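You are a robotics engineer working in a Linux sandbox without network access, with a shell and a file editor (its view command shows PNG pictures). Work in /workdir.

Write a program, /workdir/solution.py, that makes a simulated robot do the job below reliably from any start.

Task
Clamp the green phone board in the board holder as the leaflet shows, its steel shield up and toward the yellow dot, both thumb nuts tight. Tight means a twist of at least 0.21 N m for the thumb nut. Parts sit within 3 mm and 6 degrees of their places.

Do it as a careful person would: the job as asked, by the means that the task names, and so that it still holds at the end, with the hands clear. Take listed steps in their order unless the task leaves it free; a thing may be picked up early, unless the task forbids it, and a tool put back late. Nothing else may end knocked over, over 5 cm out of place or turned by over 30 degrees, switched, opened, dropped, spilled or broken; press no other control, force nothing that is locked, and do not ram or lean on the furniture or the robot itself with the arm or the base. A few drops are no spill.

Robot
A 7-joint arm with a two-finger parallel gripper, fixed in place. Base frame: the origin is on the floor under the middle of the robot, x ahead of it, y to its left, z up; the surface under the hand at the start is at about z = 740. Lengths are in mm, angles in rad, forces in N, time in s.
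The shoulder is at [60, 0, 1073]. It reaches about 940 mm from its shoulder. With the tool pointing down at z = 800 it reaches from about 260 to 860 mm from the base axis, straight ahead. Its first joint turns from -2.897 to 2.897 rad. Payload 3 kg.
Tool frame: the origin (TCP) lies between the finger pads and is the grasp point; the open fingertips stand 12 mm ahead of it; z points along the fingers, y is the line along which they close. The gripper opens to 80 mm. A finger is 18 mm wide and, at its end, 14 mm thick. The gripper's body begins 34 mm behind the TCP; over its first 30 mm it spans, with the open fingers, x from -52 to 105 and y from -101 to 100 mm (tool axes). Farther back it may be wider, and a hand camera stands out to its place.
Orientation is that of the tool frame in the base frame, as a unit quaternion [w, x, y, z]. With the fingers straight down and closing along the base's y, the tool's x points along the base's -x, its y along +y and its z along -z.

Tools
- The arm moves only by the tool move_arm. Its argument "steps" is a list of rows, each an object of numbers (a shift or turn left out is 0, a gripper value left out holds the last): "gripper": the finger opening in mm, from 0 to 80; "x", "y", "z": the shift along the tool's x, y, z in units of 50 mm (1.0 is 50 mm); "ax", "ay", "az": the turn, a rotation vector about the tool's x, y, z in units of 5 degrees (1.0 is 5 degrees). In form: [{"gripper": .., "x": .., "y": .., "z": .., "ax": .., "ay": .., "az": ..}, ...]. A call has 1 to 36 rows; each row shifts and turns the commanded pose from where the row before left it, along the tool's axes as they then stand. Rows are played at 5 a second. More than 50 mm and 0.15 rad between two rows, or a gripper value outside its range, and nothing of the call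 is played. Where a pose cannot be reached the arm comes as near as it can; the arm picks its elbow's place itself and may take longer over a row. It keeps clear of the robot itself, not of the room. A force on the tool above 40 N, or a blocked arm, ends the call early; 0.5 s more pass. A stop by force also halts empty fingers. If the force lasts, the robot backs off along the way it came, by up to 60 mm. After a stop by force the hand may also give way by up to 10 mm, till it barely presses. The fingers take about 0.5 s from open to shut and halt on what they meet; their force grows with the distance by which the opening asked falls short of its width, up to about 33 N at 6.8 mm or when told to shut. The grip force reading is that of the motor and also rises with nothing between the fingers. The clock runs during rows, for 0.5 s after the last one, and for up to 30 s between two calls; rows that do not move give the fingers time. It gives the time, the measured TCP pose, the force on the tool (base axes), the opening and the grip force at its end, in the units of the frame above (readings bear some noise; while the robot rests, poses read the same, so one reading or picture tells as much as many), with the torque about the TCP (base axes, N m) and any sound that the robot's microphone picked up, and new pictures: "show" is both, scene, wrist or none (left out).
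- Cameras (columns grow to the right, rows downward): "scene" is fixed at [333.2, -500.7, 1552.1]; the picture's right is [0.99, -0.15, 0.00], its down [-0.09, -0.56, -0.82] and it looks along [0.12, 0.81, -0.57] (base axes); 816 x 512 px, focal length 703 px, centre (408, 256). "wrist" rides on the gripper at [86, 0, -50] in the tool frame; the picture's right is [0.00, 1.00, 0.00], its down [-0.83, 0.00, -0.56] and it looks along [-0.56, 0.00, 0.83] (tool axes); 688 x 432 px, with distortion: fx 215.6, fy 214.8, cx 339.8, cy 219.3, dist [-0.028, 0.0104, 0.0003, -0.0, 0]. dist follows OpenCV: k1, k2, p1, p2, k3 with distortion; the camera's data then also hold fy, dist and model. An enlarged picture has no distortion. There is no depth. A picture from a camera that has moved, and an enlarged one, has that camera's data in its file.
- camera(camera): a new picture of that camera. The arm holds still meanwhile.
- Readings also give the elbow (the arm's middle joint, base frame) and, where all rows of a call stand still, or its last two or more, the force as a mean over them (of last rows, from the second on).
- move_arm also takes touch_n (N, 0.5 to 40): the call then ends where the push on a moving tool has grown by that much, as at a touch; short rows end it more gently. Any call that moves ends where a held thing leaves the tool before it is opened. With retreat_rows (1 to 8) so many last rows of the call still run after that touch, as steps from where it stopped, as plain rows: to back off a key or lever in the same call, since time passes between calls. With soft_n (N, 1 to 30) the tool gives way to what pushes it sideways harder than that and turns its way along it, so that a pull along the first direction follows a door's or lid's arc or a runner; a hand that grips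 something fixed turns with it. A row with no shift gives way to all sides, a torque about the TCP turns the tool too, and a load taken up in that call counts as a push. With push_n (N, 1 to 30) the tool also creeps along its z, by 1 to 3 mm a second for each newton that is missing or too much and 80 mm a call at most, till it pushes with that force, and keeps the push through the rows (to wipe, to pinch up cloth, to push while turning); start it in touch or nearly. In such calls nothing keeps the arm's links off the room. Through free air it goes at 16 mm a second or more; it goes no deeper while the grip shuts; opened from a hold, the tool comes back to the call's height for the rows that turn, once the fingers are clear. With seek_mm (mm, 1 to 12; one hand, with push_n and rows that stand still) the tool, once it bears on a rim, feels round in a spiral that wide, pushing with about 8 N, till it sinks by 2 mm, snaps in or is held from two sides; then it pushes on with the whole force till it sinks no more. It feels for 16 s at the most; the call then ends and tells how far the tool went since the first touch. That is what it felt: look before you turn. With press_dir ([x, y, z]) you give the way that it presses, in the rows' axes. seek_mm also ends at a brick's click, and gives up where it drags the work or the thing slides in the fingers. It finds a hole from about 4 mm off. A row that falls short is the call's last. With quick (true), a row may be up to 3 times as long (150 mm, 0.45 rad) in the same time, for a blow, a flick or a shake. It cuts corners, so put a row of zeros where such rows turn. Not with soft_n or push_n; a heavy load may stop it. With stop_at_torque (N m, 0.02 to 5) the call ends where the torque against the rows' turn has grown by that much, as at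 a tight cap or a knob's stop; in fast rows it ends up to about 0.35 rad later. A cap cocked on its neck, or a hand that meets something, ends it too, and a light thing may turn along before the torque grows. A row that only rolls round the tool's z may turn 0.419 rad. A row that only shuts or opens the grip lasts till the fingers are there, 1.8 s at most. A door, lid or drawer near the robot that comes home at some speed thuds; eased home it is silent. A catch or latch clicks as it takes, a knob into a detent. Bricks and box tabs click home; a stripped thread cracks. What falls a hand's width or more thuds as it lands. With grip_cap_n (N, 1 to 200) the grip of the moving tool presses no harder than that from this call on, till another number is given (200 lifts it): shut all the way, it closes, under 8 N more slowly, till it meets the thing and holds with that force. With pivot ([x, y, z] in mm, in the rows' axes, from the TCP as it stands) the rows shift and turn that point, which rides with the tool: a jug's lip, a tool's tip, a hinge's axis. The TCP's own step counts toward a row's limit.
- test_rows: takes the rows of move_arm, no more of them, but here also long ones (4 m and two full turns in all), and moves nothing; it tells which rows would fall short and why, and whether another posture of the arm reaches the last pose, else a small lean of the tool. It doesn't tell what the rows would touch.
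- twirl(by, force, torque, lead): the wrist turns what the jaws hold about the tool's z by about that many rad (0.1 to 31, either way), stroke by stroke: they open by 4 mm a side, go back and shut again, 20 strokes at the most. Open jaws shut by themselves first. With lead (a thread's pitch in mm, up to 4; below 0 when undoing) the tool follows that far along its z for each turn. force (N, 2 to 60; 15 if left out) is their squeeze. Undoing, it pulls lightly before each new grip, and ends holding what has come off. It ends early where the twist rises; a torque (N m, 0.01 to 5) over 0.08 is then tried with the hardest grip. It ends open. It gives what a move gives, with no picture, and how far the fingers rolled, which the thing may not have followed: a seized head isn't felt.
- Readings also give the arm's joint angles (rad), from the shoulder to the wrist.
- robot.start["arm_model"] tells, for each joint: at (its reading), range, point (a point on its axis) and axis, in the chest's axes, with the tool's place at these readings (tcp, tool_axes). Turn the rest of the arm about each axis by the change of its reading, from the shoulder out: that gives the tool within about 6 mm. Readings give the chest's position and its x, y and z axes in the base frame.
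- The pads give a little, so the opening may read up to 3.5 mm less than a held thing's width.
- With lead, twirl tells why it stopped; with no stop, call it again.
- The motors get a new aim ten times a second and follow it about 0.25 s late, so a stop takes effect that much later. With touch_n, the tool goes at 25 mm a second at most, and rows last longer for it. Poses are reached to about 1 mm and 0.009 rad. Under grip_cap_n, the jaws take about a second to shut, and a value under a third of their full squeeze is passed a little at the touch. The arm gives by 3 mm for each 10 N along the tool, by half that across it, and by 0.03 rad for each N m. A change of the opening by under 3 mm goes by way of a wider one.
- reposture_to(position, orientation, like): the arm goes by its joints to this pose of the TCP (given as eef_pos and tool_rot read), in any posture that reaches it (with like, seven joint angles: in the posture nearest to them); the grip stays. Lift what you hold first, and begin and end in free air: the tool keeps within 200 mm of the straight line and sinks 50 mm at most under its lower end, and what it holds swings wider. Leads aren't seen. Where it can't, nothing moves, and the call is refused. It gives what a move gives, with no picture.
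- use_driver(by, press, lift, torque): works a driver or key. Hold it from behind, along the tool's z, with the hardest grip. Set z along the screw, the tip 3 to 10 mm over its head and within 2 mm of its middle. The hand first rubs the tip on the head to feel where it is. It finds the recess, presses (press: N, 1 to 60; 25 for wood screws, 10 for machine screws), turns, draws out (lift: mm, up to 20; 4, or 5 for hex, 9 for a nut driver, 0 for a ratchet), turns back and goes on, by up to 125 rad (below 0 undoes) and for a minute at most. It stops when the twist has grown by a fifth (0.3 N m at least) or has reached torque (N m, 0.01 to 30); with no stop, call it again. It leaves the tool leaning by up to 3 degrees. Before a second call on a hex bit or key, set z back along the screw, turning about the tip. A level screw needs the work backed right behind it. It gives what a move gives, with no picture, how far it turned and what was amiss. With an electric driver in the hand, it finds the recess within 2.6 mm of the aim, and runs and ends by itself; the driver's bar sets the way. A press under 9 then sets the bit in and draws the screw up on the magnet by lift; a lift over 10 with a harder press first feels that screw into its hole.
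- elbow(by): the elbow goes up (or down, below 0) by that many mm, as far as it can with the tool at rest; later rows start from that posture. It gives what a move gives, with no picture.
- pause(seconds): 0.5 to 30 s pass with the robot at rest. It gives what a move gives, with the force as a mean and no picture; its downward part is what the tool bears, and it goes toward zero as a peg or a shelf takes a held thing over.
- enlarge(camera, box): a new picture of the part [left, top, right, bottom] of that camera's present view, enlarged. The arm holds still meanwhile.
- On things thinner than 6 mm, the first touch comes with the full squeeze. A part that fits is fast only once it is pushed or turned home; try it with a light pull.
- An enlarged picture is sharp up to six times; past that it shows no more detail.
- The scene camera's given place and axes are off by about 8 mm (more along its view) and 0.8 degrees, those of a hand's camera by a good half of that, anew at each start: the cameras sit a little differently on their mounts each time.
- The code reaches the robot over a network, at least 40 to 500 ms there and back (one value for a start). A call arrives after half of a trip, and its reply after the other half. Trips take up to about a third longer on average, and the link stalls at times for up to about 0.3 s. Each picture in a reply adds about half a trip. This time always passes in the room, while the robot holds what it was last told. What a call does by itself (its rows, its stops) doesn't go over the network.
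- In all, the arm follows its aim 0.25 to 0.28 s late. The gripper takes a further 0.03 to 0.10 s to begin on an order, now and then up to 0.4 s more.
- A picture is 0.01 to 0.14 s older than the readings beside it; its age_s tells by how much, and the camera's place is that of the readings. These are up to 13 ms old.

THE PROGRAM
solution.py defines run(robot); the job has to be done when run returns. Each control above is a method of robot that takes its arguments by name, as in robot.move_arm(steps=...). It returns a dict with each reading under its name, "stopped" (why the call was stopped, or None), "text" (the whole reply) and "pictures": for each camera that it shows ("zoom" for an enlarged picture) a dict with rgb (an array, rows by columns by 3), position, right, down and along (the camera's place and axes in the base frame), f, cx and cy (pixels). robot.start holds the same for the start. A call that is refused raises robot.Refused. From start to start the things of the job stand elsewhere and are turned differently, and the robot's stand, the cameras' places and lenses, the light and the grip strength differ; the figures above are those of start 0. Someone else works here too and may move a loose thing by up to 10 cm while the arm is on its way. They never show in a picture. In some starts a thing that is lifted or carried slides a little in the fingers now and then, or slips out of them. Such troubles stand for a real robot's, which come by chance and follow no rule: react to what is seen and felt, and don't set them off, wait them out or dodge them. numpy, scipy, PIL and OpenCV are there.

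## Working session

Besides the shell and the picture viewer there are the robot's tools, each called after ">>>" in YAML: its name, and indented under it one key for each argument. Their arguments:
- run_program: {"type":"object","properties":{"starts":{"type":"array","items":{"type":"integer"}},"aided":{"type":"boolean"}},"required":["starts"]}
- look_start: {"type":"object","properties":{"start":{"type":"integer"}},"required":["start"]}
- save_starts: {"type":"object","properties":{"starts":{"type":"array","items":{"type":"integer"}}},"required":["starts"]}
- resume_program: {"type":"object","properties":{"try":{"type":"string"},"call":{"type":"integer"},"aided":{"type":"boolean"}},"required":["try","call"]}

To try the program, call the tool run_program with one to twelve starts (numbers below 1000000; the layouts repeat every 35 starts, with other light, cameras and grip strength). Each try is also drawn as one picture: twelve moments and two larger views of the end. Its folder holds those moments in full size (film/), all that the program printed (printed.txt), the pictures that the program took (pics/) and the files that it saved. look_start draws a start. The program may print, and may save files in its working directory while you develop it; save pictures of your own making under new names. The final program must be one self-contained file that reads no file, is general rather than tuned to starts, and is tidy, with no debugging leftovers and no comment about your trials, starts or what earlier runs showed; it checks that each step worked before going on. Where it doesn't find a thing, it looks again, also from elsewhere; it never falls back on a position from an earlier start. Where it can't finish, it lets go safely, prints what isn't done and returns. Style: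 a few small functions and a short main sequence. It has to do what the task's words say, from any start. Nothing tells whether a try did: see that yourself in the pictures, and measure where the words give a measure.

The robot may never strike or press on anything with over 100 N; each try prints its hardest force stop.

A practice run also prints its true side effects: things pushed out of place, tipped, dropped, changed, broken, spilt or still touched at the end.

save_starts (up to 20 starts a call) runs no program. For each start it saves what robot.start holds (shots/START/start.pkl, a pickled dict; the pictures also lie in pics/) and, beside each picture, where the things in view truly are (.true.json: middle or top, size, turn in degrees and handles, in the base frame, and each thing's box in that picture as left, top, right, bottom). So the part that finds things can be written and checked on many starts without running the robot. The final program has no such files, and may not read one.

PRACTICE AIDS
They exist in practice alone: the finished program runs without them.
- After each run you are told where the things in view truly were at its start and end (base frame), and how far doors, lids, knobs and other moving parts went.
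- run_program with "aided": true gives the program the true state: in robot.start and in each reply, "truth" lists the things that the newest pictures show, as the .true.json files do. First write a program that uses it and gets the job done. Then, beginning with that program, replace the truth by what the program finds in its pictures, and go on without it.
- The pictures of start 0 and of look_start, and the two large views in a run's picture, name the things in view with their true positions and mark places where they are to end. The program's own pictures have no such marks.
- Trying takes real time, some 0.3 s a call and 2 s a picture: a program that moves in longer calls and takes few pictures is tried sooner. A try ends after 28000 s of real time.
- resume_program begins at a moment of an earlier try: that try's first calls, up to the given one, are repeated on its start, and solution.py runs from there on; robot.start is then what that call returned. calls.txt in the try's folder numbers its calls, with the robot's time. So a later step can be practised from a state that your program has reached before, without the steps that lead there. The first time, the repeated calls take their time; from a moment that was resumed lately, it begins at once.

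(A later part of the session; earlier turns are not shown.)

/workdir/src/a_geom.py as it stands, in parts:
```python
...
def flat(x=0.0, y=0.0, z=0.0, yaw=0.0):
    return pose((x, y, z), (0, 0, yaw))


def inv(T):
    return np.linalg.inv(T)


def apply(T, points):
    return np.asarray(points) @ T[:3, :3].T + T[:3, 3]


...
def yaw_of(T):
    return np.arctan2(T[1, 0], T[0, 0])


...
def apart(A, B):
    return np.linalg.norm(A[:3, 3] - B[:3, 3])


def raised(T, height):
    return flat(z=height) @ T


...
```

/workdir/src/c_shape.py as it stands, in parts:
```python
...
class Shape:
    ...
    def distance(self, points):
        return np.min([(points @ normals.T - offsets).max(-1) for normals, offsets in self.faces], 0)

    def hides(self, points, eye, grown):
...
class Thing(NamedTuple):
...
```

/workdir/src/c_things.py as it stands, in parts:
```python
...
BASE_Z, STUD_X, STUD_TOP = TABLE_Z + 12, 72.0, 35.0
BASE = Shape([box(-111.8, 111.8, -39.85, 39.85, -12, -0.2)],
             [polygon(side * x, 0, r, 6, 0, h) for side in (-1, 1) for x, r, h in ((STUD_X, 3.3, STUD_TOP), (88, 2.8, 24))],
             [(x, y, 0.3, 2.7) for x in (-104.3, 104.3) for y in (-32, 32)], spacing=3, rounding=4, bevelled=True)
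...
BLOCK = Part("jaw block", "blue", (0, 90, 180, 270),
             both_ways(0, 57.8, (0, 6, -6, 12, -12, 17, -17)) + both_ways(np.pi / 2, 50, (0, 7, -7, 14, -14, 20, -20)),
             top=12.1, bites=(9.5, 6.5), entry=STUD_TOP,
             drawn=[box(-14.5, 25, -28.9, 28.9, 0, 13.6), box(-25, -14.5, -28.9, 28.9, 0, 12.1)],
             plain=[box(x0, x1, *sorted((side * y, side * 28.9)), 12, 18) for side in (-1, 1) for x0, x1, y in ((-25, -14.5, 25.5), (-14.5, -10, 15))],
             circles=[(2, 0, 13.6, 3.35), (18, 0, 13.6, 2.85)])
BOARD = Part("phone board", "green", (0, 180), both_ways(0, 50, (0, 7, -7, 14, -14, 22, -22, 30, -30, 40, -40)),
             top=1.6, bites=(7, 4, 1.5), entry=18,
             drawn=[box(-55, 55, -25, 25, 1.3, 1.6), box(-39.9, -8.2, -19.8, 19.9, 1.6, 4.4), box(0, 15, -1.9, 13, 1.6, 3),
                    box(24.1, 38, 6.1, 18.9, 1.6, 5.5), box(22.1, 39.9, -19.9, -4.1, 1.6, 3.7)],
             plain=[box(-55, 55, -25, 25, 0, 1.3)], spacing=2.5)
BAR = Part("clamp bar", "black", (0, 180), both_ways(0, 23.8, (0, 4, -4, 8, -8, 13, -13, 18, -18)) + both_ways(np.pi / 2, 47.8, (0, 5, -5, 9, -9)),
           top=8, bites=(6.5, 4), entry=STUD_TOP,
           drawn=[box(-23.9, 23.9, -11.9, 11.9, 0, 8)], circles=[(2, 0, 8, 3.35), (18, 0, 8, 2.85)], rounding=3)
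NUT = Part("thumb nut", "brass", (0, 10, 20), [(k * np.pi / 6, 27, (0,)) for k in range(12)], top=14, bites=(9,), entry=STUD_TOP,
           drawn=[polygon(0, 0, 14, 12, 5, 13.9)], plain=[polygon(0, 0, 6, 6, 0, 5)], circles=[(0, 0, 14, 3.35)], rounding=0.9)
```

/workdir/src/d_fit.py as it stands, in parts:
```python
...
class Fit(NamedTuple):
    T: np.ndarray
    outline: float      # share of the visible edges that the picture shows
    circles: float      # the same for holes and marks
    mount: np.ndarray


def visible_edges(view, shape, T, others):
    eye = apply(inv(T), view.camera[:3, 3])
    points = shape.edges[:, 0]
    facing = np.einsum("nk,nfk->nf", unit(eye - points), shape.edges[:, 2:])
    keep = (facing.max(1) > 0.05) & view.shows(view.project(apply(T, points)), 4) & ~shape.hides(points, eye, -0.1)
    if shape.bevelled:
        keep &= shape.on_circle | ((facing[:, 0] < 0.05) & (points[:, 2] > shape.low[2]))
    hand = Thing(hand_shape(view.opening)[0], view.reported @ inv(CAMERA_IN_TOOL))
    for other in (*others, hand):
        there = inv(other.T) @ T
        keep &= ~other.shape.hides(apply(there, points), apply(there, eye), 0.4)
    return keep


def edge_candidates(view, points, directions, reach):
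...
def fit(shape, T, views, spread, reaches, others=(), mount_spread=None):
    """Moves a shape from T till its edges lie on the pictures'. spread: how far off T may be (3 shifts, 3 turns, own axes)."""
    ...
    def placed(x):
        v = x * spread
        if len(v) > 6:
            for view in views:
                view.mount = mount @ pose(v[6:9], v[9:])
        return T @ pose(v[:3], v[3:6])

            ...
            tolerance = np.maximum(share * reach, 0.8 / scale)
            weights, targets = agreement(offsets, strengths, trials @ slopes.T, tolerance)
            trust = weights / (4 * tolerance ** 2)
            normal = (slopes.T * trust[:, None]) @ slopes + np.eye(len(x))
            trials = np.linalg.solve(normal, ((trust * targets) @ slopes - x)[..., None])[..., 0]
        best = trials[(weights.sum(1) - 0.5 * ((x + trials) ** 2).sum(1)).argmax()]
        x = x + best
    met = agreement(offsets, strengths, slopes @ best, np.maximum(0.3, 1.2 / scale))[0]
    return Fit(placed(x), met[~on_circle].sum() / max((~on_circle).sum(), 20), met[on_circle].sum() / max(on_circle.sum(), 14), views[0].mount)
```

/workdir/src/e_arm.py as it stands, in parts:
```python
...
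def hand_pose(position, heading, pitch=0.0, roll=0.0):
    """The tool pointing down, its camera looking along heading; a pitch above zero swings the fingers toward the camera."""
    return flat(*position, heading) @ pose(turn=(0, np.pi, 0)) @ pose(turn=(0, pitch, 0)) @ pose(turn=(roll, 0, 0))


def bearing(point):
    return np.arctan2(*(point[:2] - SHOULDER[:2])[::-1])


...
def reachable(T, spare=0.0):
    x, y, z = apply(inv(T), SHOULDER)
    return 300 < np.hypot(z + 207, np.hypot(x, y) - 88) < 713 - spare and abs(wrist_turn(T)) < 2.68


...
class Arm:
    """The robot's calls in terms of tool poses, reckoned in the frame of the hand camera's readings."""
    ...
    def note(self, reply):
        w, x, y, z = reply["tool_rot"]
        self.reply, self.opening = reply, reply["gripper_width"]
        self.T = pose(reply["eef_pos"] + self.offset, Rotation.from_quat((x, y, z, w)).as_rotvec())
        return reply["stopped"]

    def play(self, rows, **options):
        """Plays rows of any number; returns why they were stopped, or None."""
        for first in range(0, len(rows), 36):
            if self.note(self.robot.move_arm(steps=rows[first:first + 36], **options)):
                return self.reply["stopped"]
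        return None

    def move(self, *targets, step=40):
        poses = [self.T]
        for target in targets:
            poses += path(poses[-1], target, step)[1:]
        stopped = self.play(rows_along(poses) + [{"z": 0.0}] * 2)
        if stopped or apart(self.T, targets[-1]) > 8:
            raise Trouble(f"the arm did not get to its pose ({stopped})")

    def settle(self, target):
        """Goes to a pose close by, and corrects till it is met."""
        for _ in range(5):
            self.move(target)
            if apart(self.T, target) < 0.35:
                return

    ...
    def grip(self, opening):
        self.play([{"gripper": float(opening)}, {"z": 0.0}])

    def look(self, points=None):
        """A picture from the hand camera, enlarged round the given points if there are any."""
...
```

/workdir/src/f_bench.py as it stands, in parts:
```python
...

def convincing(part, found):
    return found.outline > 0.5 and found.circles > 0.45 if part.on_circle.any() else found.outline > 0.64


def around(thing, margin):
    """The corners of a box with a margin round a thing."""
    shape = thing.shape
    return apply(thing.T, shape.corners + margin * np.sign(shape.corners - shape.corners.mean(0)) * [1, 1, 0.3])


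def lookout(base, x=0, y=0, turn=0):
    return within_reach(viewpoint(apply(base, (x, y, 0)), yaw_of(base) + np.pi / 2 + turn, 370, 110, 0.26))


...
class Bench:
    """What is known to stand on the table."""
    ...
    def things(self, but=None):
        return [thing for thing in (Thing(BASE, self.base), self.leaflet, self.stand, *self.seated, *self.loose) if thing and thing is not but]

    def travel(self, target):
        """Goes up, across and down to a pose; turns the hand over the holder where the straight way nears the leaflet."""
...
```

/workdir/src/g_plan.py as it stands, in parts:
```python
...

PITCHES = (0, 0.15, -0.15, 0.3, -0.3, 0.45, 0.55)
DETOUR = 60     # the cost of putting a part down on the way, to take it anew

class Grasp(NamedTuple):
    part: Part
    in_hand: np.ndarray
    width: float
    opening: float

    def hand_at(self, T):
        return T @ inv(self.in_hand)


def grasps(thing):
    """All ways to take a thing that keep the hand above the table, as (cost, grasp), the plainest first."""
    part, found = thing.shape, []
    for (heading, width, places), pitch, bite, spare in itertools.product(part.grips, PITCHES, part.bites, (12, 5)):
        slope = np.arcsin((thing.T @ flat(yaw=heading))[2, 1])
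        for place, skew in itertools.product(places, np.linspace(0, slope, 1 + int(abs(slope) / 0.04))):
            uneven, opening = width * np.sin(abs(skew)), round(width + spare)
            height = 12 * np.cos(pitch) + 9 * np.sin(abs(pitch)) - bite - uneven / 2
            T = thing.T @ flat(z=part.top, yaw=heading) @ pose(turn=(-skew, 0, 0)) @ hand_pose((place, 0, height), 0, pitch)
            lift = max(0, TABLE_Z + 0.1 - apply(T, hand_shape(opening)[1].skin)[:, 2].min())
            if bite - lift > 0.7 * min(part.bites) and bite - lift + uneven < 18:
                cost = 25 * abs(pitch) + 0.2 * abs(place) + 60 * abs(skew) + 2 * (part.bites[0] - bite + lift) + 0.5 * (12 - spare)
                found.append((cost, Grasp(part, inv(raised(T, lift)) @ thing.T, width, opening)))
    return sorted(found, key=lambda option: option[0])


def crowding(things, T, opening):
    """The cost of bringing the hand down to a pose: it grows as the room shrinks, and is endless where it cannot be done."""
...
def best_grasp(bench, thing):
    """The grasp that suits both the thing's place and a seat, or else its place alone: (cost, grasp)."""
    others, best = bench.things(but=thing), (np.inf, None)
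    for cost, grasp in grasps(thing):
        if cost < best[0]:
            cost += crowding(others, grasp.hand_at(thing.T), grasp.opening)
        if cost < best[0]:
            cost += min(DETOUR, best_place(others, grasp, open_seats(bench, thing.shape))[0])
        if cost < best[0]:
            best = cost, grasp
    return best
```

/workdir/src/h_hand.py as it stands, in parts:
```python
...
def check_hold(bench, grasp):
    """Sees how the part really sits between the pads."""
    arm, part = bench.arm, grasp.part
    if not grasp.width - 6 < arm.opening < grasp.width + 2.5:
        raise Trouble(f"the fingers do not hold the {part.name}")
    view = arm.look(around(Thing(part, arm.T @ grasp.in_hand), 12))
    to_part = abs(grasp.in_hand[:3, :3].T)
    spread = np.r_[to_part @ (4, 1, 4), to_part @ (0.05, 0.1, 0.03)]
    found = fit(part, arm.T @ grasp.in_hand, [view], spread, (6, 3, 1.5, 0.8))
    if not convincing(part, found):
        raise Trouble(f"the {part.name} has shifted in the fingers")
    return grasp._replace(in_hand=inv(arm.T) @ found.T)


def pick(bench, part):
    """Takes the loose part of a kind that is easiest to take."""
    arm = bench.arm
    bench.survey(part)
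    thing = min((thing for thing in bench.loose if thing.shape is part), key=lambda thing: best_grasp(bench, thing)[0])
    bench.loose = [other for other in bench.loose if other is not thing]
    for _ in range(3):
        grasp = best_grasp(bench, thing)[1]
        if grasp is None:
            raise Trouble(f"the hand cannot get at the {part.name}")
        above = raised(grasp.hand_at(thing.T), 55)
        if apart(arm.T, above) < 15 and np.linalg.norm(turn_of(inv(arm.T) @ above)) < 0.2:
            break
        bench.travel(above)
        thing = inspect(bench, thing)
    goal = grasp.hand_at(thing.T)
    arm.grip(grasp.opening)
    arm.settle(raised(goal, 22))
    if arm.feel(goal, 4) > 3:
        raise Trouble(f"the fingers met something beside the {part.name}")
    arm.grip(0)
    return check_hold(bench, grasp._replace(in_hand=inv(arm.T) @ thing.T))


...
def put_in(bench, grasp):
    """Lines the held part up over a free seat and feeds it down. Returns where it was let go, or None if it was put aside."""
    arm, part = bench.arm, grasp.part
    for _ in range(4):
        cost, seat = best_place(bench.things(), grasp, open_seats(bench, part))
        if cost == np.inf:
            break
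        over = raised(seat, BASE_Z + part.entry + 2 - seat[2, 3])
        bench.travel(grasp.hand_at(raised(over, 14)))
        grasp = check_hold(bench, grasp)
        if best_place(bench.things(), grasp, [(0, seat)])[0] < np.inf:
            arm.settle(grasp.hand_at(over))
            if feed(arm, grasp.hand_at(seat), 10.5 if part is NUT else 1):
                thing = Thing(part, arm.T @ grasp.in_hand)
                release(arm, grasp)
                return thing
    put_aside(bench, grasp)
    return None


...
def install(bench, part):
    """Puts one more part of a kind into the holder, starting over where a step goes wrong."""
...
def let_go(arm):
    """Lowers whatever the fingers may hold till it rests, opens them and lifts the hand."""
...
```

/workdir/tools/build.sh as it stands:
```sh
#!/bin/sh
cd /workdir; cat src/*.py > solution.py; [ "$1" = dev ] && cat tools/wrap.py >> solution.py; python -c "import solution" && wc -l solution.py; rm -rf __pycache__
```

View /workdir/view/a.png

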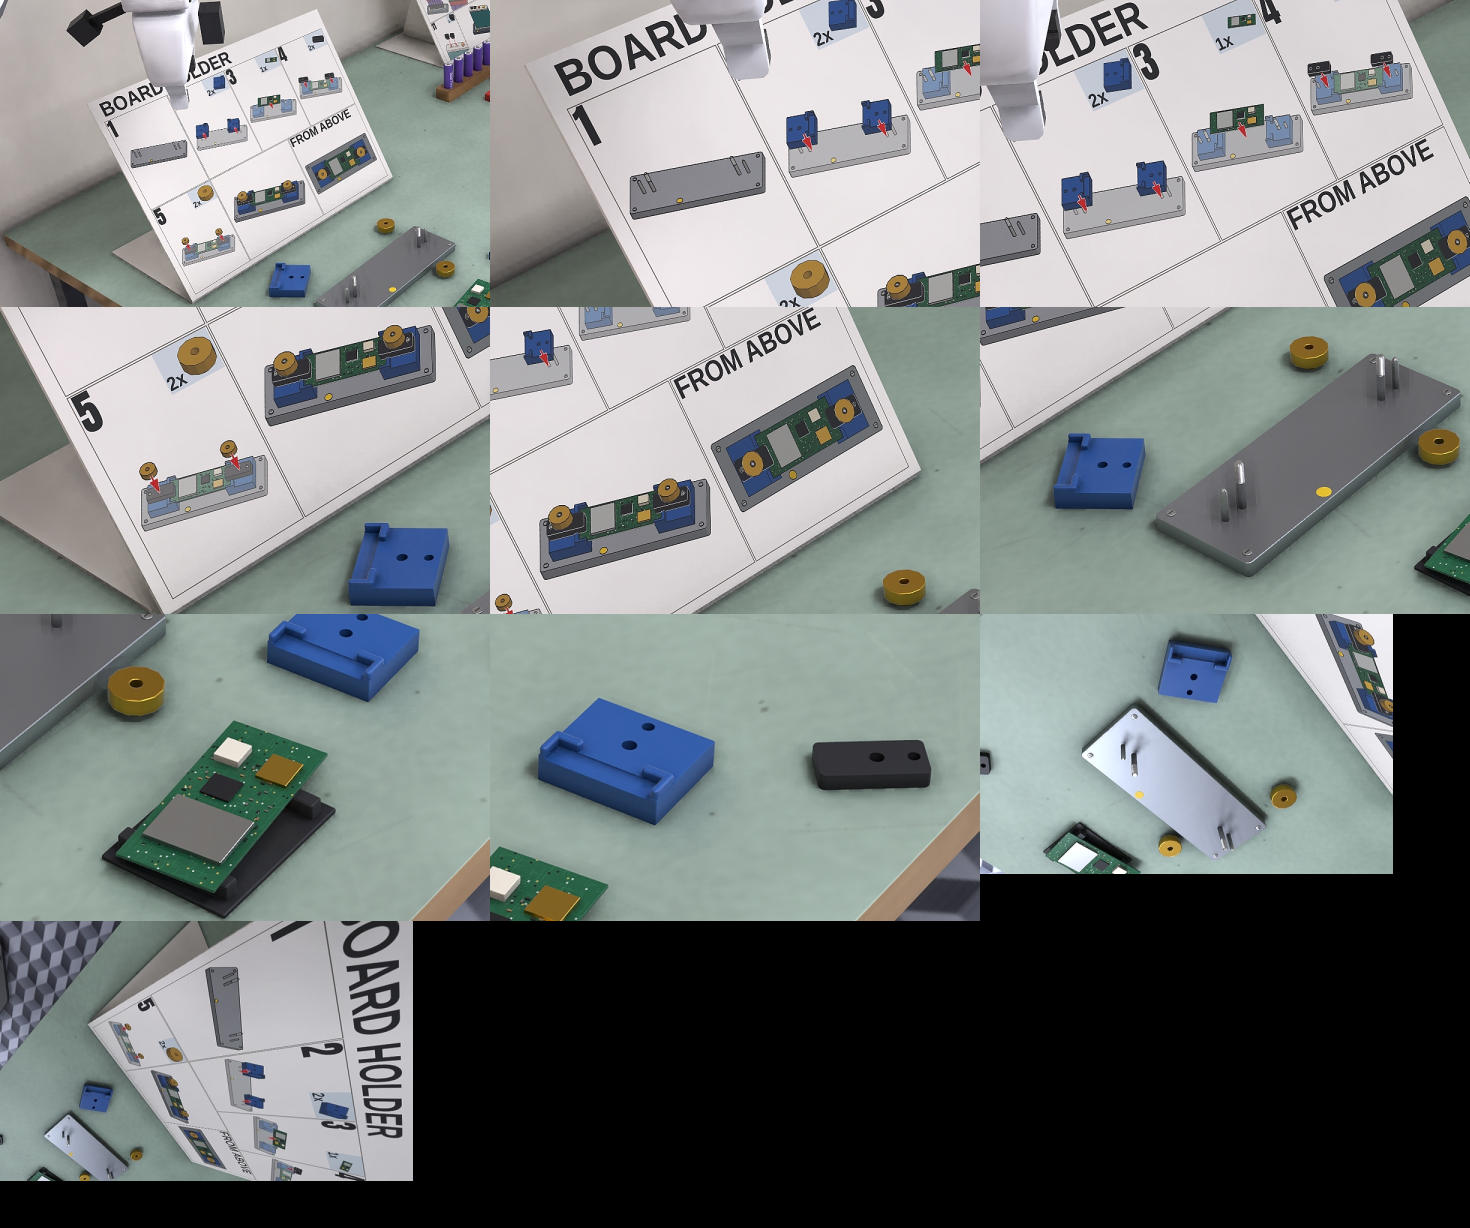

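```bash
cd /workdir && python - <<'E'
import re
def sub(f,a,b):
    s=open(f).read(); assert s.count(a)==1,(f,a,s.count(a)); open(f,'w').write(s.replace(a,b))
sub('src/d_fit.py','''        keep &= ~other.shape.hides(apply(there, points), apply(there, eye), 0.4)
''','''        keep &= ~other.shape.hides(apply(there, points), apply(there, eye), 0.4)
        if other.shape is BASE:
            keep &= ~shape.on_circle | (BASE.distance(apply(there, points)) > 3)
''')
sub('src/d_fit.py','''    return Fit(placed(x), met[~on_circle].sum() / max((~on_circle).sum(), 20), met[on_circle].sum() / max(on_circle.sum(), 14), views[0].mount)
''','''    outline = met[~on_circle].sum() / max((~on_circle).sum(), 20)
    return Fit(placed(x), outline, met[on_circle].mean() if on_circle.sum() > 13 else outline - 0.05, views[0].mount)
''')
sub('src/d_fit.py','''    circles: float      # the same for holes and marks
''','''    circles: float      # the same for holes and marks; where none show, a little less than the outline's
''')
sub('src/f_bench.py','''def convincing(part, found):
    return found.outline > 0.5 and found.circles > 0.45 if part.on_circle.any() else found.outline > 0.64
''','''def convincing(found):
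    return found.outline > 0.58 and found.circles > 0.58
''')
for f in ('src/f_bench.py','src/h_hand.py'):
    s=open(f).read(); open(f,'w').write(s.replace('convincing(part, found)','convincing(found)'))
sub('src/e_arm.py','''        for _ in range(5):
            self.move(target)
            if apart(self.T, target) < 0.35:
''','''        for _ in range(4):
            self.move(target)
            if apart(self.T, target) < 0.55:
''')
sub('src/g_plan.py','''    opening: float

''','''    opening: float
    twist: float        # by how much the closing fingers turn the part

''')
sub('src/g_plan.py','''        for place, skew in itertools.product(places, np.linspace(0, slope, 1 + int(abs(slope) / 0.04))):
            uneven, opening = width * np.sin(abs(skew)), round(width + spare)
''','''        twists = TWISTS if part is BAR and width < 30 else ()
        ways = [(place, skew, 0) for place in places for skew in np.linspace(0, slope, 1 + int(abs(slope) / 0.04))]
        for place, skew, twist in ways + [(0, 0, twist) for twist in twists]:
            uneven, opening = width * np.sin(abs(skew)), round((width + 19 * np.sin(abs(twist))) / np.cos(twist) + spare)
''')
sub('src/g_plan.py','''                found.append((cost, Grasp(part, inv(raised(T, lift)) @ thing.T, width, opening)))
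''','''                found.append((cost + 40 * abs(twist) ** 0.5, Grasp(part, inv(raised(T, lift)) @ thing.T, width, opening, twist)))
''')
sub('src/g_plan.py','''PITCHES = (0, 0.15, -0.15, 0.3, -0.3, 0.45, 0.55)
''','''PITCHES = (0, 0.15, -0.15, 0.23, 0.3, -0.3, 0.38, 0.46, 0.54, 0.62)
TWISTS = (0.25, -0.25, 0.5, -0.5, 0.75, -0.75)
''')
sub('src/g_plan.py','''crowding(others, grasp.hand_at(thing.T), grasp.opening)''','''crowding(others, grasp.hand_for(thing), grasp.opening)''')
sub('src/g_plan.py','''        return T @ inv(self.in_hand)
''','''        return T @ inv(self.in_hand)

    def hand_for(self, thing):
        return self.hand_at(thing.T @ flat(yaw=self.twist))
''')
sub('src/h_hand.py','above = raised(grasp.hand_at(thing.T), 55)','above = raised(grasp.hand_for(thing), 55)')
sub('src/h_hand.py','goal = grasp.hand_at(thing.T)','goal = grasp.hand_for(thing)')
sub('src/h_hand.py','in_hand=inv(arm.T) @ thing.T))','in_hand=inv(arm.T) @ goal @ grasp.in_hand))')
sub('src/h_hand.py','(0.05, 0.1, 0.03)','(0.05, 0.1, 0.05)')
sub('src/e_arm.py','< 713 - spare','< 715 - spare')
sub('src/c_things.py','[(k * np.pi / 6, 27, (0,)) for k in range(12)], top=14, bites=(9,)','[(k * np.pi / 6, 27, (0, -3)) for k in range(12)], top=14, bites=(9, 6.5)')
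E
time python tools/plan_stats.py 480
```

```text
jaw block 120 inf 0 detour 0 tmax 0.4716796875
clamp bar 240 inf 4 detour 0 tmax 2.978302001953125
thumb nut 120 inf 1 detour 0 tmax 0.637474536895752
clamp bar 843 [-153.28   57.45  165.35]
clamp bar 871 [-103.89   94.81  -45.86]
thumb nut 880 [-19.74 121.88  50.38]
clamp bar 880 [ 289.82   77.53 -164.18]
clamp bar 884 [-54.5  114.22  37.72]
real	2m33.406s
user	4m46.634s
sys	0m0.108s
```

```bash
cd /workdir && cat > src/i_nut.py <<'E'
# ---------------------------------------------------------------- tightening

def tighten(bench, nut):
    arm = bench.arm
    seat = min(bench.seats[NUT], key=lambda T: apart(T, nut.T))
    height = nut.T[2, 3]
    stopped = None
    for _ in range(7):
        goal = hand_pose((*seat[:2, 3], height + 17), bearing(seat[:3, 3]) + np.pi / 4)
        arm.grip(42)
        arm.move(raised(goal, 30))
        start = flat(*seat[:2, 3], height)
        view = arm.look(around(Thing(NUT, start), 12))
        found = max((fit(NUT, start @ flat(yaw=turn), [view], (0.3, 0.3, 3, 0.01, 0.01, 0.1), (5, 2.5, 1.2, 0.8), bench.things(but=nut)) for turn in NUT.lookalikes), key=merit)
        height = found.T[2, 3]
        print('NUT', height - BASE_Z, found.outline, found.circles, (inv(seat) @ found.T)[:2, 3], np.degrees(yaw_of(found.T)) % 30)
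        goal[2, 3] = height + 17
        if stopped:
            break
        arm.settle(goal)
        stopped = arm.note(arm.robot.twirl(by=14, force=15, torque=0.3, lead=1))
        print(arm.reply['time'], arm.reply['fingers rolled'], arm.reply['strokes'], stopped, (arm.T - goal)[:3, 3])
        height -= arm.reply['fingers rolled'] / 2 / np.pi
    goal = goal @ flat(yaw=-((yaw_of(found.T) - yaw_of(goal) + np.pi / 12) % (np.pi / 6) - np.pi / 12))
    arm.settle(goal)
    arm.grip(0)
    arm.note(arm.robot.pause(seconds=1))
    print('T0', arm.reply['ft_torque'], arm.opening, arm.reply['finger_force'])
    for _ in range(10):
        arm.play([{"az": 0.1}] * 3 + [{"z": 0.0}] * 3)
        print('T', arm.reply['ft_torque'], arm.reply['force'], np.degrees(yaw_of(arm.T) - yaw_of(goal)), arm.opening)
        if abs(arm.reply['ft_torque'][2]) > 0.3:
            break
    arm.grip(42)
    arm.move(raised(arm.T, 40))


def run(robot):
    arm = Arm(robot)
    try:
        bench = Bench(arm)
        for part in (BLOCK, BLOCK, BOARD, BAR, BAR):
            install(bench, part)
        for _ in range(2):
            tighten(bench, install(bench, NUT))
        bench.travel(lookout(bench.base))
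    except Trouble as trouble:
        let_go(arm)
        print("Not done:", trouble)
E
tools/build.sh dev
```

```text
976 solution.py
```

>>> run_program:
  starts: [0,1,10,16]

```text
start 0: the program ran to its end; ended at 830 s after 295 calls; force stops 1, the hardest at 40 N; side effects: none; picture: runs/008_start0/film.png
truly, at the start (base frame, mm): jaw block middle [255.0, 528.0, 749.0], turned -10.0 degrees; clamp bar middle [359.0, 294.0, 744.0], turned 85.0 degrees; jaw block middle [586.0, 541.0, 749.0], turned 48.0 degrees; clamp bar middle [689.0, 526.0, 744.0], turned -6.0 degrees; green phone board middle [505.0, 425.0, 755.0], turned 51.0 degrees; thumb nut middle [479.0, 518.0, 747.0], turned 121.0 degrees; thumb nut middle [403.0, 641.0, 747.0], turned -17.0 degrees; board holder leaflet middle [209.0, 716.0, 873.0], turned 43.0 degrees
truly, at the end (base frame, mm): jaw block middle [346.0, 474.0, 761.0], turned -135.0 degrees; clamp bar middle [347.0, 473.0, 770.0], turned -135.0 degrees; jaw block middle [445.0, 573.0, 761.0], turned 45.0 degrees; clamp bar middle [446.0, 572.0, 770.0], turned 45.0 degrees; green phone board middle [396.0, 524.0, 767.0], turned 45.0 degrees; thumb nut middle [447.0, 574.0, 780.0], turned -5.0 degrees; thumb nut middle [345.0, 472.0, 780.0], turned -97.0 degrees; board holder leaflet middle [209.0, 716.0, 873.0], turned 43.0 degrees
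.38  0.46  1.05] [0.26 0.02 0.08]
[241  539.4]   feel 4 off [-0.48 -0.44 -1.05] F [-0.6, 0.5, 0.4] [-0.01, 0.0, -0.01] None
[243  540.6]  hold [ -0.09   0.37  14.94 -59.88  -0.43 179.89] change [-0.59 -0.7   0.81 -0.14  0.26  0.25] q=0.82/0.96 w 26.1
[245  545.0]  hold [  -0.14    0.38   14.96  -57.91   -0.01 -179.94] change [ 0.06 -0.13 -0.01 -1.97 -0.08 -0.45] q=0.79/0.97 w 25.8
[248  549.2]   settle off [ 0.08  0.49 -0.12] [ 0.26  0.13 -0.29]
[249  550.3]   feel 5 off [-0.12  0.29 16.28] F [-0.2, -0.4, 0.7] [0.0, 0.01, -0.01] stopped in row 2: the force on the tool changed by as much as was asked; the commanded pose now lies on the row's line, as far along as the tool got
[250  551.5]   feel 8 off [-0.09  0.35 16.18] F [-1.1, -0.6, 1.4] [-0.01, 0.01, 0.02] stopped in row 3: the force on the tool changed by as much as was asked; the commanded pose now lies on the row's line, as far along as the tool got
[251  553.3]   feel 11 off [-0.83  0.24  8.08] F [1.0, -0.5, 1.0] [0.01, 0.01, 0.03] stopped in row 5: the force on the tool changed by as much as was asked; the commanded pose now lies on the row's line, as far along as the tool got
[254  556.1]  sits True [  71.87    0.61   27.9  -123.59    0.19    0.04] let go at [  71.31    0.72   28.28 -119.93   -0.28    0.03] q=0.84/0.94
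NUT 28.061835044878194 0.8737303721110629 0.946740115569108 [-0.04  0.27] 10.168005042464795
[261  565.7]   settle off [-0.29 -0.36 -0.32] [ 0.02 -0.16  0.36]
618.3 13.998 6 None [-0.29  0.54 -2.22]
NUT 25.521635182352156 0.8342573249346488 0.9557929092331942 [-0.14 -0.04] 26.20105366324644
[269  628.2]   settle off [-0.78  0.24  0.45] [ 0.02 -0.16  0.11]
680.7 13.998 6 None [ 0.02  0.24 -1.95]
NUT 23.485147002648205 0.8502053366527359 0.8002053366527359 [-0.12  0.18] 25.56285540065813
[275  688.0]   settle off [-0.24 -0.35  0.33] [ 0.25 -0.06  0.36]
743.8 13.998 6 None [-0.14  0.75 -0.57]
NUT 21.86867082590436 0.8692783854656484 0.8192783854656484 [-0.18  0.38] 16.152127417214107
[281  751.2]   settle off [-0.37 -0.29  0.08] [ 0.   -0.   -0.38]
[282  751.2]   STOPPED twirl the twist at the wrist rose to the torque asked for
810.9 7.208 8 the twist at the wrist rose to the torque asked for [-0.17  0.61  0.58]
NUT 21.591222666407134 0.8731849146719509 0.8231849146719509 [-0.2   0.18] 11.232771587913165
[289  818.8]   settle off [ 0.66  0.49 -0.05] [-0.02  0.16 -0.36]
T0 [0.02, 0.11, 0.06] 26.1 32.9
T [0.03, -0.22, 0.33] [-4.8, -2.9, -0.4] -0.9314074479156423 26.0
[295  829.8] cpu 98

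start 1: the program ran to its end; ended at 770 s after 319 calls; force stops 0; side effects: none; picture: runs/008_start1/film.png
truly, at the start (base frame, mm): jaw block middle [379.0, 591.0, 749.0], turned -69.0 degrees; clamp bar middle [436.0, 657.0, 744.0], turned 14.0 degrees; jaw block middle [697.0, 348.0, 749.0], turned -118.0 degrees; clamp bar middle [544.0, 339.0, 744.0], turned 140.0 degrees; green phone board middle [362.0, 473.0, 750.0], turned -49.0 degrees; thumb nut middle [622.0, 442.0, 747.0], turned 43.0 degrees; thumb nut middle [434.0, 511.0, 747.0], turned -19.0 degrees
truly, at the end (base frame, mm): jaw block middle [573.0, 474.0, 761.0], turned -45.0 degrees; clamp bar middle [573.0, 474.0, 770.0], turned -45.0 degrees; jaw block middle [474.0, 573.0, 761.0], turned 135.0 degrees; clamp bar middle [474.0, 573.0, 770.0], turned 135.0 degrees; green phone board middle [524.0, 523.0, 767.0], turned -45.0 degrees; thumb nut middle [472.0, 574.0, 780.0], turned -34.0 degrees; thumb nut middle [574.0, 472.0, 780.0], turned 11.0 degrees; board holder leaflet middle [697.0, 727.0, 873.0], turned -32.0 degrees
 grasp thumb nut 4.3 (array([  2.6,  -1.5,  17. , -30. ,   0. , 180. ]), 39)
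[262  544.0]   settle off [ 0.48 -0.05 -0.22] [ 0.03  0.11 -0.22]
[263  545.8]   feel 4 off [-1.32 -0.15  0.68] F [-0.1, 0.0, 0.0] [-0.03, 0.02, 0.03] None
[265  547.0]  hold [   1.68   -0.98   17.24  -28.89    1.87 -179.5 ] change [-0.   -1.11  0.49 -0.8  -1.28 -1.32] q=0.72/0.77 w 26.2
[267  550.0]  hold [   1.62   -0.71   17.07  -28.54    0.76 -180.  ] change [-0.15  0.03  0.21 -0.36  0.74  0.97] q=0.74/0.99 w 25.5
[270  553.6]   settle off [-0.27 -0.01  0.24] [0.05 0.06 0.18]
[271  555.1]   feel 5 off [ 0.03 -0.01  8.04] F [0.6, 0.5, 0.6] [-0.04, 0.0, 0.0] stopped in row 4: the force on the tool changed by as much as was asked; the commanded pose now lies on the row's line, as far along as the tool got
[274  557.6]  sits True [-72.01  -0.06  27.97  -5.73  -0.48  -0.26] let go at [-71.95  -0.01  28.23  -0.39  -0.05  -0.11] q=0.82/0.98
NUT 27.827588392052917 0.8163751211670606 0.9801233093082089 [ 0.08 -0.05] 8.529390187398553
[281  565.2]   settle off [-0.01  0.91 -0.25] [ 0.14  0.34 -0.23]
615.4 13.998 6 None [ 0.49  0.21 -3.55]
NUT 25.618356929383026 0.8172250362970048 0.9788376903202262 [ 0.2  -0.01] 9.617132345746553
[289  624.5]   settle off [ 0.84 -0.36  0.41] [-0.26  0.22 -0.07]
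675.2 13.998 6 None [-0.46  0.24 -1.69]
NUT 23.291353683320835 0.8329443764499718 0.7829443764499717 [-0.05 -0.07] 9.758745215503954
[297  684.5]   settle off [-0.19  0.45 -0.03] [-0.16 -0.01  0.34]
[298  684.5]   STOPPED twirl the twist at the wrist rose to the torque asked for
733.5 11.31 6 the twist at the wrist rose to the torque asked for [ 0.01  0.05 -1.83]
NUT 21.743764326458745 0.8399078780258401 0.7899078780258401 [0.18 0.03] 11.182893305493925
[304  742.2]   settle off [-0.02 -0.19  0.11] [0.28 0.52 0.26]
T0 [-0.04, 0.09, 0.0] 27.3 24.6
T [0.11, -0.11, 0.07] [-2.3, 2.6, -0.2] -1.3662744462444076 27.3
T [0.05, -0.13, 0.03] [1.8, 2.8, 0.4] -2.5843657721802438 27.3
T [-0.05, 0.12, 0.04] [0.1, -0.2, -2.1] -4.126237858211097 27.3
T [0.07, -0.12, -0.03] [0.5, 0.3, -1.5] -5.753740051956412 27.3
T [-0.07, 0.08, 0.0] [0.7, -3.4, 0.2] -7.294463610765801 27.2
T [0.0, -0.01, -0.03] [4.1, 2.3, -1.8] -8.66943867832561 26.8
T [-0.06, 0.07, 0.02] [1.2, -3.5, -0.8] -10.696371274563022 26.9
T [-0.06, 0.08, -0.04] [-0.7, 0.9, -0.9] -11.83091772409578 26.7
T [-0.04, 0.13, -0.08] [-1.0, 2.4, -0.2] -13.451555758829503 26.6
T [-0.09, 0.11, -0.15] [-1.5, -0.9, 2.6] -14.831960461220385 26.4
[319  769.8] cpu 55

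start 10: the program ran to its end; ended at 815 s after 297 calls; force stops 0; side effects: none; picture: runs/008_start10/film.png
truly, at the start (base frame, mm): jaw block middle [672.0, 439.0, 749.0], turned 36.0 degrees; clamp bar middle [794.0, 425.0, 744.0], turned -15.0 degrees; jaw block middle [848.0, 106.0, 749.0], turned -115.0 degrees; clamp bar middle [731.0, 153.0, 744.0], turned 22.0 degrees; green phone board middle [598.0, 302.0, 755.0], turned -78.0 degrees; thumb nut middle [829.0, 280.0, 747.0], turned 175.0 degrees; thumb nut middle [637.0, 122.0, 747.0], turned 45.0 degrees
truly, at the end (base frame, mm): jaw block middle [740.0, 370.0, 761.0], turned 91.0 degrees; clamp bar middle [740.0, 370.0, 770.0], turned 90.0 degrees; jaw block middle [740.0, 230.0, 761.0], turned -90.0 degrees; clamp bar middle [740.0, 230.0, 770.0], turned -90.0 degrees; green phone board middle [741.0, 299.0, 767.0], turned -90.0 degrees; thumb nut middle [740.0, 228.0, 780.0], turned 40.0 degrees; thumb nut middle [740.0, 372.0, 780.0], turned 45.0 degrees; board holder leaflet middle [1021.0, 334.0, 873.0], turned -91.0 degrees
, 89, -12, 97)] stand [   0.85 -151.23  -12.   -179.96]
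[247  577.7]  grasp thumb nut 4.5 (array([  0.  ,  -0.  ,  18.21,  -0.  ,  -8.59, 180.  ]), 39)
[247  577.7]  grasp thumb nut 4.5 (array([  0.  ,  -0.  ,  18.21,  -0.  ,  -8.59, 180.  ]), 39)
[249  587.6]  inspect [ 20.62  89.12 -12.   100.39  -0.     0.  ] moved [-0.11 -0.23  0.    3.2  -0.    0.  ] q=0.71/0.86
[249  587.6]  grasp thumb nut 4.6 (array([ -0.  ,   0.  ,  18.21,  -0.  ,  -8.59, 180.  ]), 39)
[251  590.6]   settle off [-0.03  0.36 -0.24] [ 0.36  0.22 -0.17]
[252  592.5]   feel 4 off [ 0.27 -0.24  0.16] F [0.0, 0.4, -0.2] [0.04, 0.02, 0.02] None
[254  593.8]  hold [   0.3    -0.11   18.67   -0.34   -7.61 -179.45] change [ 0.25 -0.39 -0.2   0.62 -1.01 -0.67] q=0.75/0.77 w 26.4
[256  598.6]  hold [   0.09   -0.12   18.43    0.09   -8.04 -179.72] change [ 0.08  0.1   0.24 -0.39  0.43  0.26] q=0.79/0.93 w 26.4
[258  601.4]   settle off [-0.13  0.32 -0.38] [-0.07  0.13  0.07]
[259  603.0]   feel 5 off [ 0.07 -1.08  8.12] F [1.0, 0.2, 0.4] [0.01, -0.03, -0.01] stopped in row 4: the force on the tool changed by as much as was asked; the commanded pose now lies on the row's line, as far along as the tool got
[262  605.7]  sits True [72.04 -0.23 28.04 -4.97  0.46 -0.48] let go at [73.07  0.05 28.32  0.08  0.01 -0.05] q=0.79/0.93
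NUT 28.125043302436552 0.8055642166175149 0.9715437761126451 [ 0.21 -0.17] 21.998497024544967
[269  614.9]   settle off [-0.04 -0.57  0.53] [0.19 0.12 0.03]
665.3 13.998 6 None [-0.54  0.03 -1.97]
NUT 25.871497765306344 0.8413763606268964 0.9736283841710504 [ 0.02 -0.2 ] 1.4704269983830023
[274  671.3]   settle off [ 0.23 -0.15 -0.04] [ 0.1   0.06 -0.23]
722.1 13.998 6 None [-0.17 -0.15 -2.44]
NUT 23.771393326004045 0.83126731585649 0.78126731585649 [ 0.1  -0.25] 18.758826514836336
[280  729.5]   settle off [ 0.39 -0.18  0.21] [ 0.23  0.28 -0.23]
[281  729.5]   STOPPED twirl the twist at the wrist rose to the torque asked for
790.6 13.648 7 the twist at the wrist rose to the torque asked for [-0.61 -0.38 -0.99]
NUT 22.264115984709633 0.8271038507082472 0.7771038507082472 [ 0.06 -0.14] 26.141370832521797
[288  798.5]   settle off [ 0.51 -0.21 -0.31] [-0.15 -0.21  0.17]
T0 [-0.02, -0.03, 0.18] 26.2 28.6
T [-0.16, -0.17, 0.28] [-1.6, 3.3, 0.3] -1.1152015199096639 26.3
T [0.14, 0.04, 0.28] [-0.6, 0.2, 0.5] -2.1400150714383903 26.5
T [0.09, 0.11, 0.02] [-3.0, -1.6, 0.0] -3.6774909662085684 26.7
T [-0.06, -0.09, 0.36] [-3.8, 1.4, 1.8] -5.214636241479128 26.8
[297  815.1] cpu 51

start 16: the program ran to its end; ended at 920 s after 350 calls; force stops 0; side effects: none; picture: runs/008_start16/film.png
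truly, at the start (base frame, mm): jaw block middle [431.0, 679.0, 749.0], turned 178.0 degrees; clamp bar middle [639.0, 628.0, 744.0], turned 157.0 degrees; jaw block middle [687.0, 436.0, 749.0], turned -5.0 degrees; clamp bar middle [756.0, 353.0, 744.0], turned 14.0 degrees; green phone board middle [437.0, 426.0, 755.0], turned -20.0 degrees; thumb nut middle [514.0, 525.0, 747.0], turned 14.0 degrees; thumb nut middle [657.0, 366.0, 747.0], turned 147.0 degrees
truly, at the end (base frame, mm): jaw block middle [510.0, 608.0, 761.0], turned 135.0 degrees; clamp bar middle [609.0, 509.0, 770.0], turned -45.0 degrees; jaw block middle [609.0, 509.0, 761.0], turned -45.0 degrees; clamp bar middle [509.0, 609.0, 770.0], turned 135.0 degrees; green phone board middle [559.0, 558.0, 767.0], turned -45.0 degrees; thumb nut middle [508.0, 610.0, 780.0], turned 59.0 degrees; thumb nut middle [610.0, 508.0, 780.0], turned 125.0 degrees; board holder leaflet middle [788.0, 715.0, 873.0], turned -51.0 degrees
1, -0.2, 0.6] [0.04, -0.02, 0.0] None
[290  622.4]  hold [  -2.99   -1.61   16.43 -148.94    0.56 -179.48] change [-0.36 -0.56  0.43 -0.96  0.76 -0.2 ] q=0.75/0.94 w 26.3
[292  626.8]  hold [  -3.54   -1.8    16.78 -150.04    0.22 -179.62] change [ 0.62  0.28 -0.33  1.11 -0.36  0.04] q=0.83/0.95 w 26.3
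[296  632.6]   settle off [-0.3  -0.65 -0.43] [-0.02 -0.06  0.11]
[297  634.2]   feel 5 off [ 0.1  -0.65  7.17] F [-0.4, 0.5, 0.7] [-0.06, 0.04, -0.03] stopped in row 5: the force on the tool changed by as much as was asked; the commanded pose now lies on the row's line, as far along as the tool got
[300  637.1]  sits True [-72.02  -0.25  27.59 113.9    0.64  -0.01] let go at [-71.45  -0.39  27.37 120.11   0.    -0.07] q=0.87/0.96
NUT 27.541111196050792 0.8965665440396676 0.9627698245673114 [0.18 0.23] 7.5325335618943905
[306  644.6]   settle off [ 0.12 -0.    0.  ] [-0.15 -0.17 -0.07]
696.0 13.998 6 None [-0.18  0.6  -3.2 ]
NUT 25.359089795587465 0.8942789801660519 0.9638351686367889 [0.23 0.14] 9.022569505513635
[314  706.3]   settle off [ 0.09 -0.42  0.26] [ 0.01 -0.16  0.34]
757.6 13.998 6 None [-0.41  0.18 -1.84]
NUT 23.076712073010867 0.9011539455475663 0.8511539455475663 [0.32 0.2 ] 8.778047912785015
[320  765.3]   settle off [-0.03 -0.21 -0.16] [-0.24 -0.1  -0.23]
818.9 13.998 6 None [-0.73  0.59 -1.16]
NUT 21.68258682937153 0.9165697364951141 0.866569736495114 [0.24 0.23] 18.808901527968455
[327  827.8]   settle off [ 0.04 -0.02  0.22] [-0.07 -0.09  0.09]
[328  827.8]   STOPPED twirl the twist at the wrist rose to the torque asked for
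882.5 5.812 7 the twist at the wrist rose to the torque asked for [-0.46 -0.02  1.62]
NUT 21.600891402083334 0.903411535290123 0.8534115352901229 [0.03 0.08] 13.701707575965548
[335  891.4]   settle off [ 0.79 -0.07 -0.01] [ 0.14  0.18 -0.05]
T0 [0.07, -0.25, 0.07] 27.2 30.9
T [-0.01, -0.16, 0.17] [-3.9, -6.4, 1.6] -1.199758117705165 27.2
T [-0.03, 0.17, 0.08] [1.2, 0.0, 0.2] -2.6673794084355773 27.2
T [0.04, 0.06, 0.0] [0.6, 1.5, 0.4] -4.208078102217049 27.1
T [-0.03, 0.16, -0.08] [1.3, 0.7, -0.3] -5.836420225149975 26.9
T [0.04, -0.09, -0.03] [0.8, 1.8, -2.2] -7.37800608896789 26.9
T [0.09, -0.24, 0.03] [-1.1, -0.6, 0.0] -8.91969986383281 26.9
T [0.07, -0.06, -0.1] [0.8, 2.0, 0.2] -10.460943595369734 26.6
T [0.07, -0.22, -0.06] [-1.2, -0.4, 0.4] -12.08099827809633 26.5
T [-0.09, 0.22, -0.15] [0.8, 0.1, -0.7] -13.701707575965548 26.5
T [-0.12, 0.16, -0.13] [3.1, -1.2, 0.4] -15.322356353814907 26.0
[350  920.0] cpu 63
```

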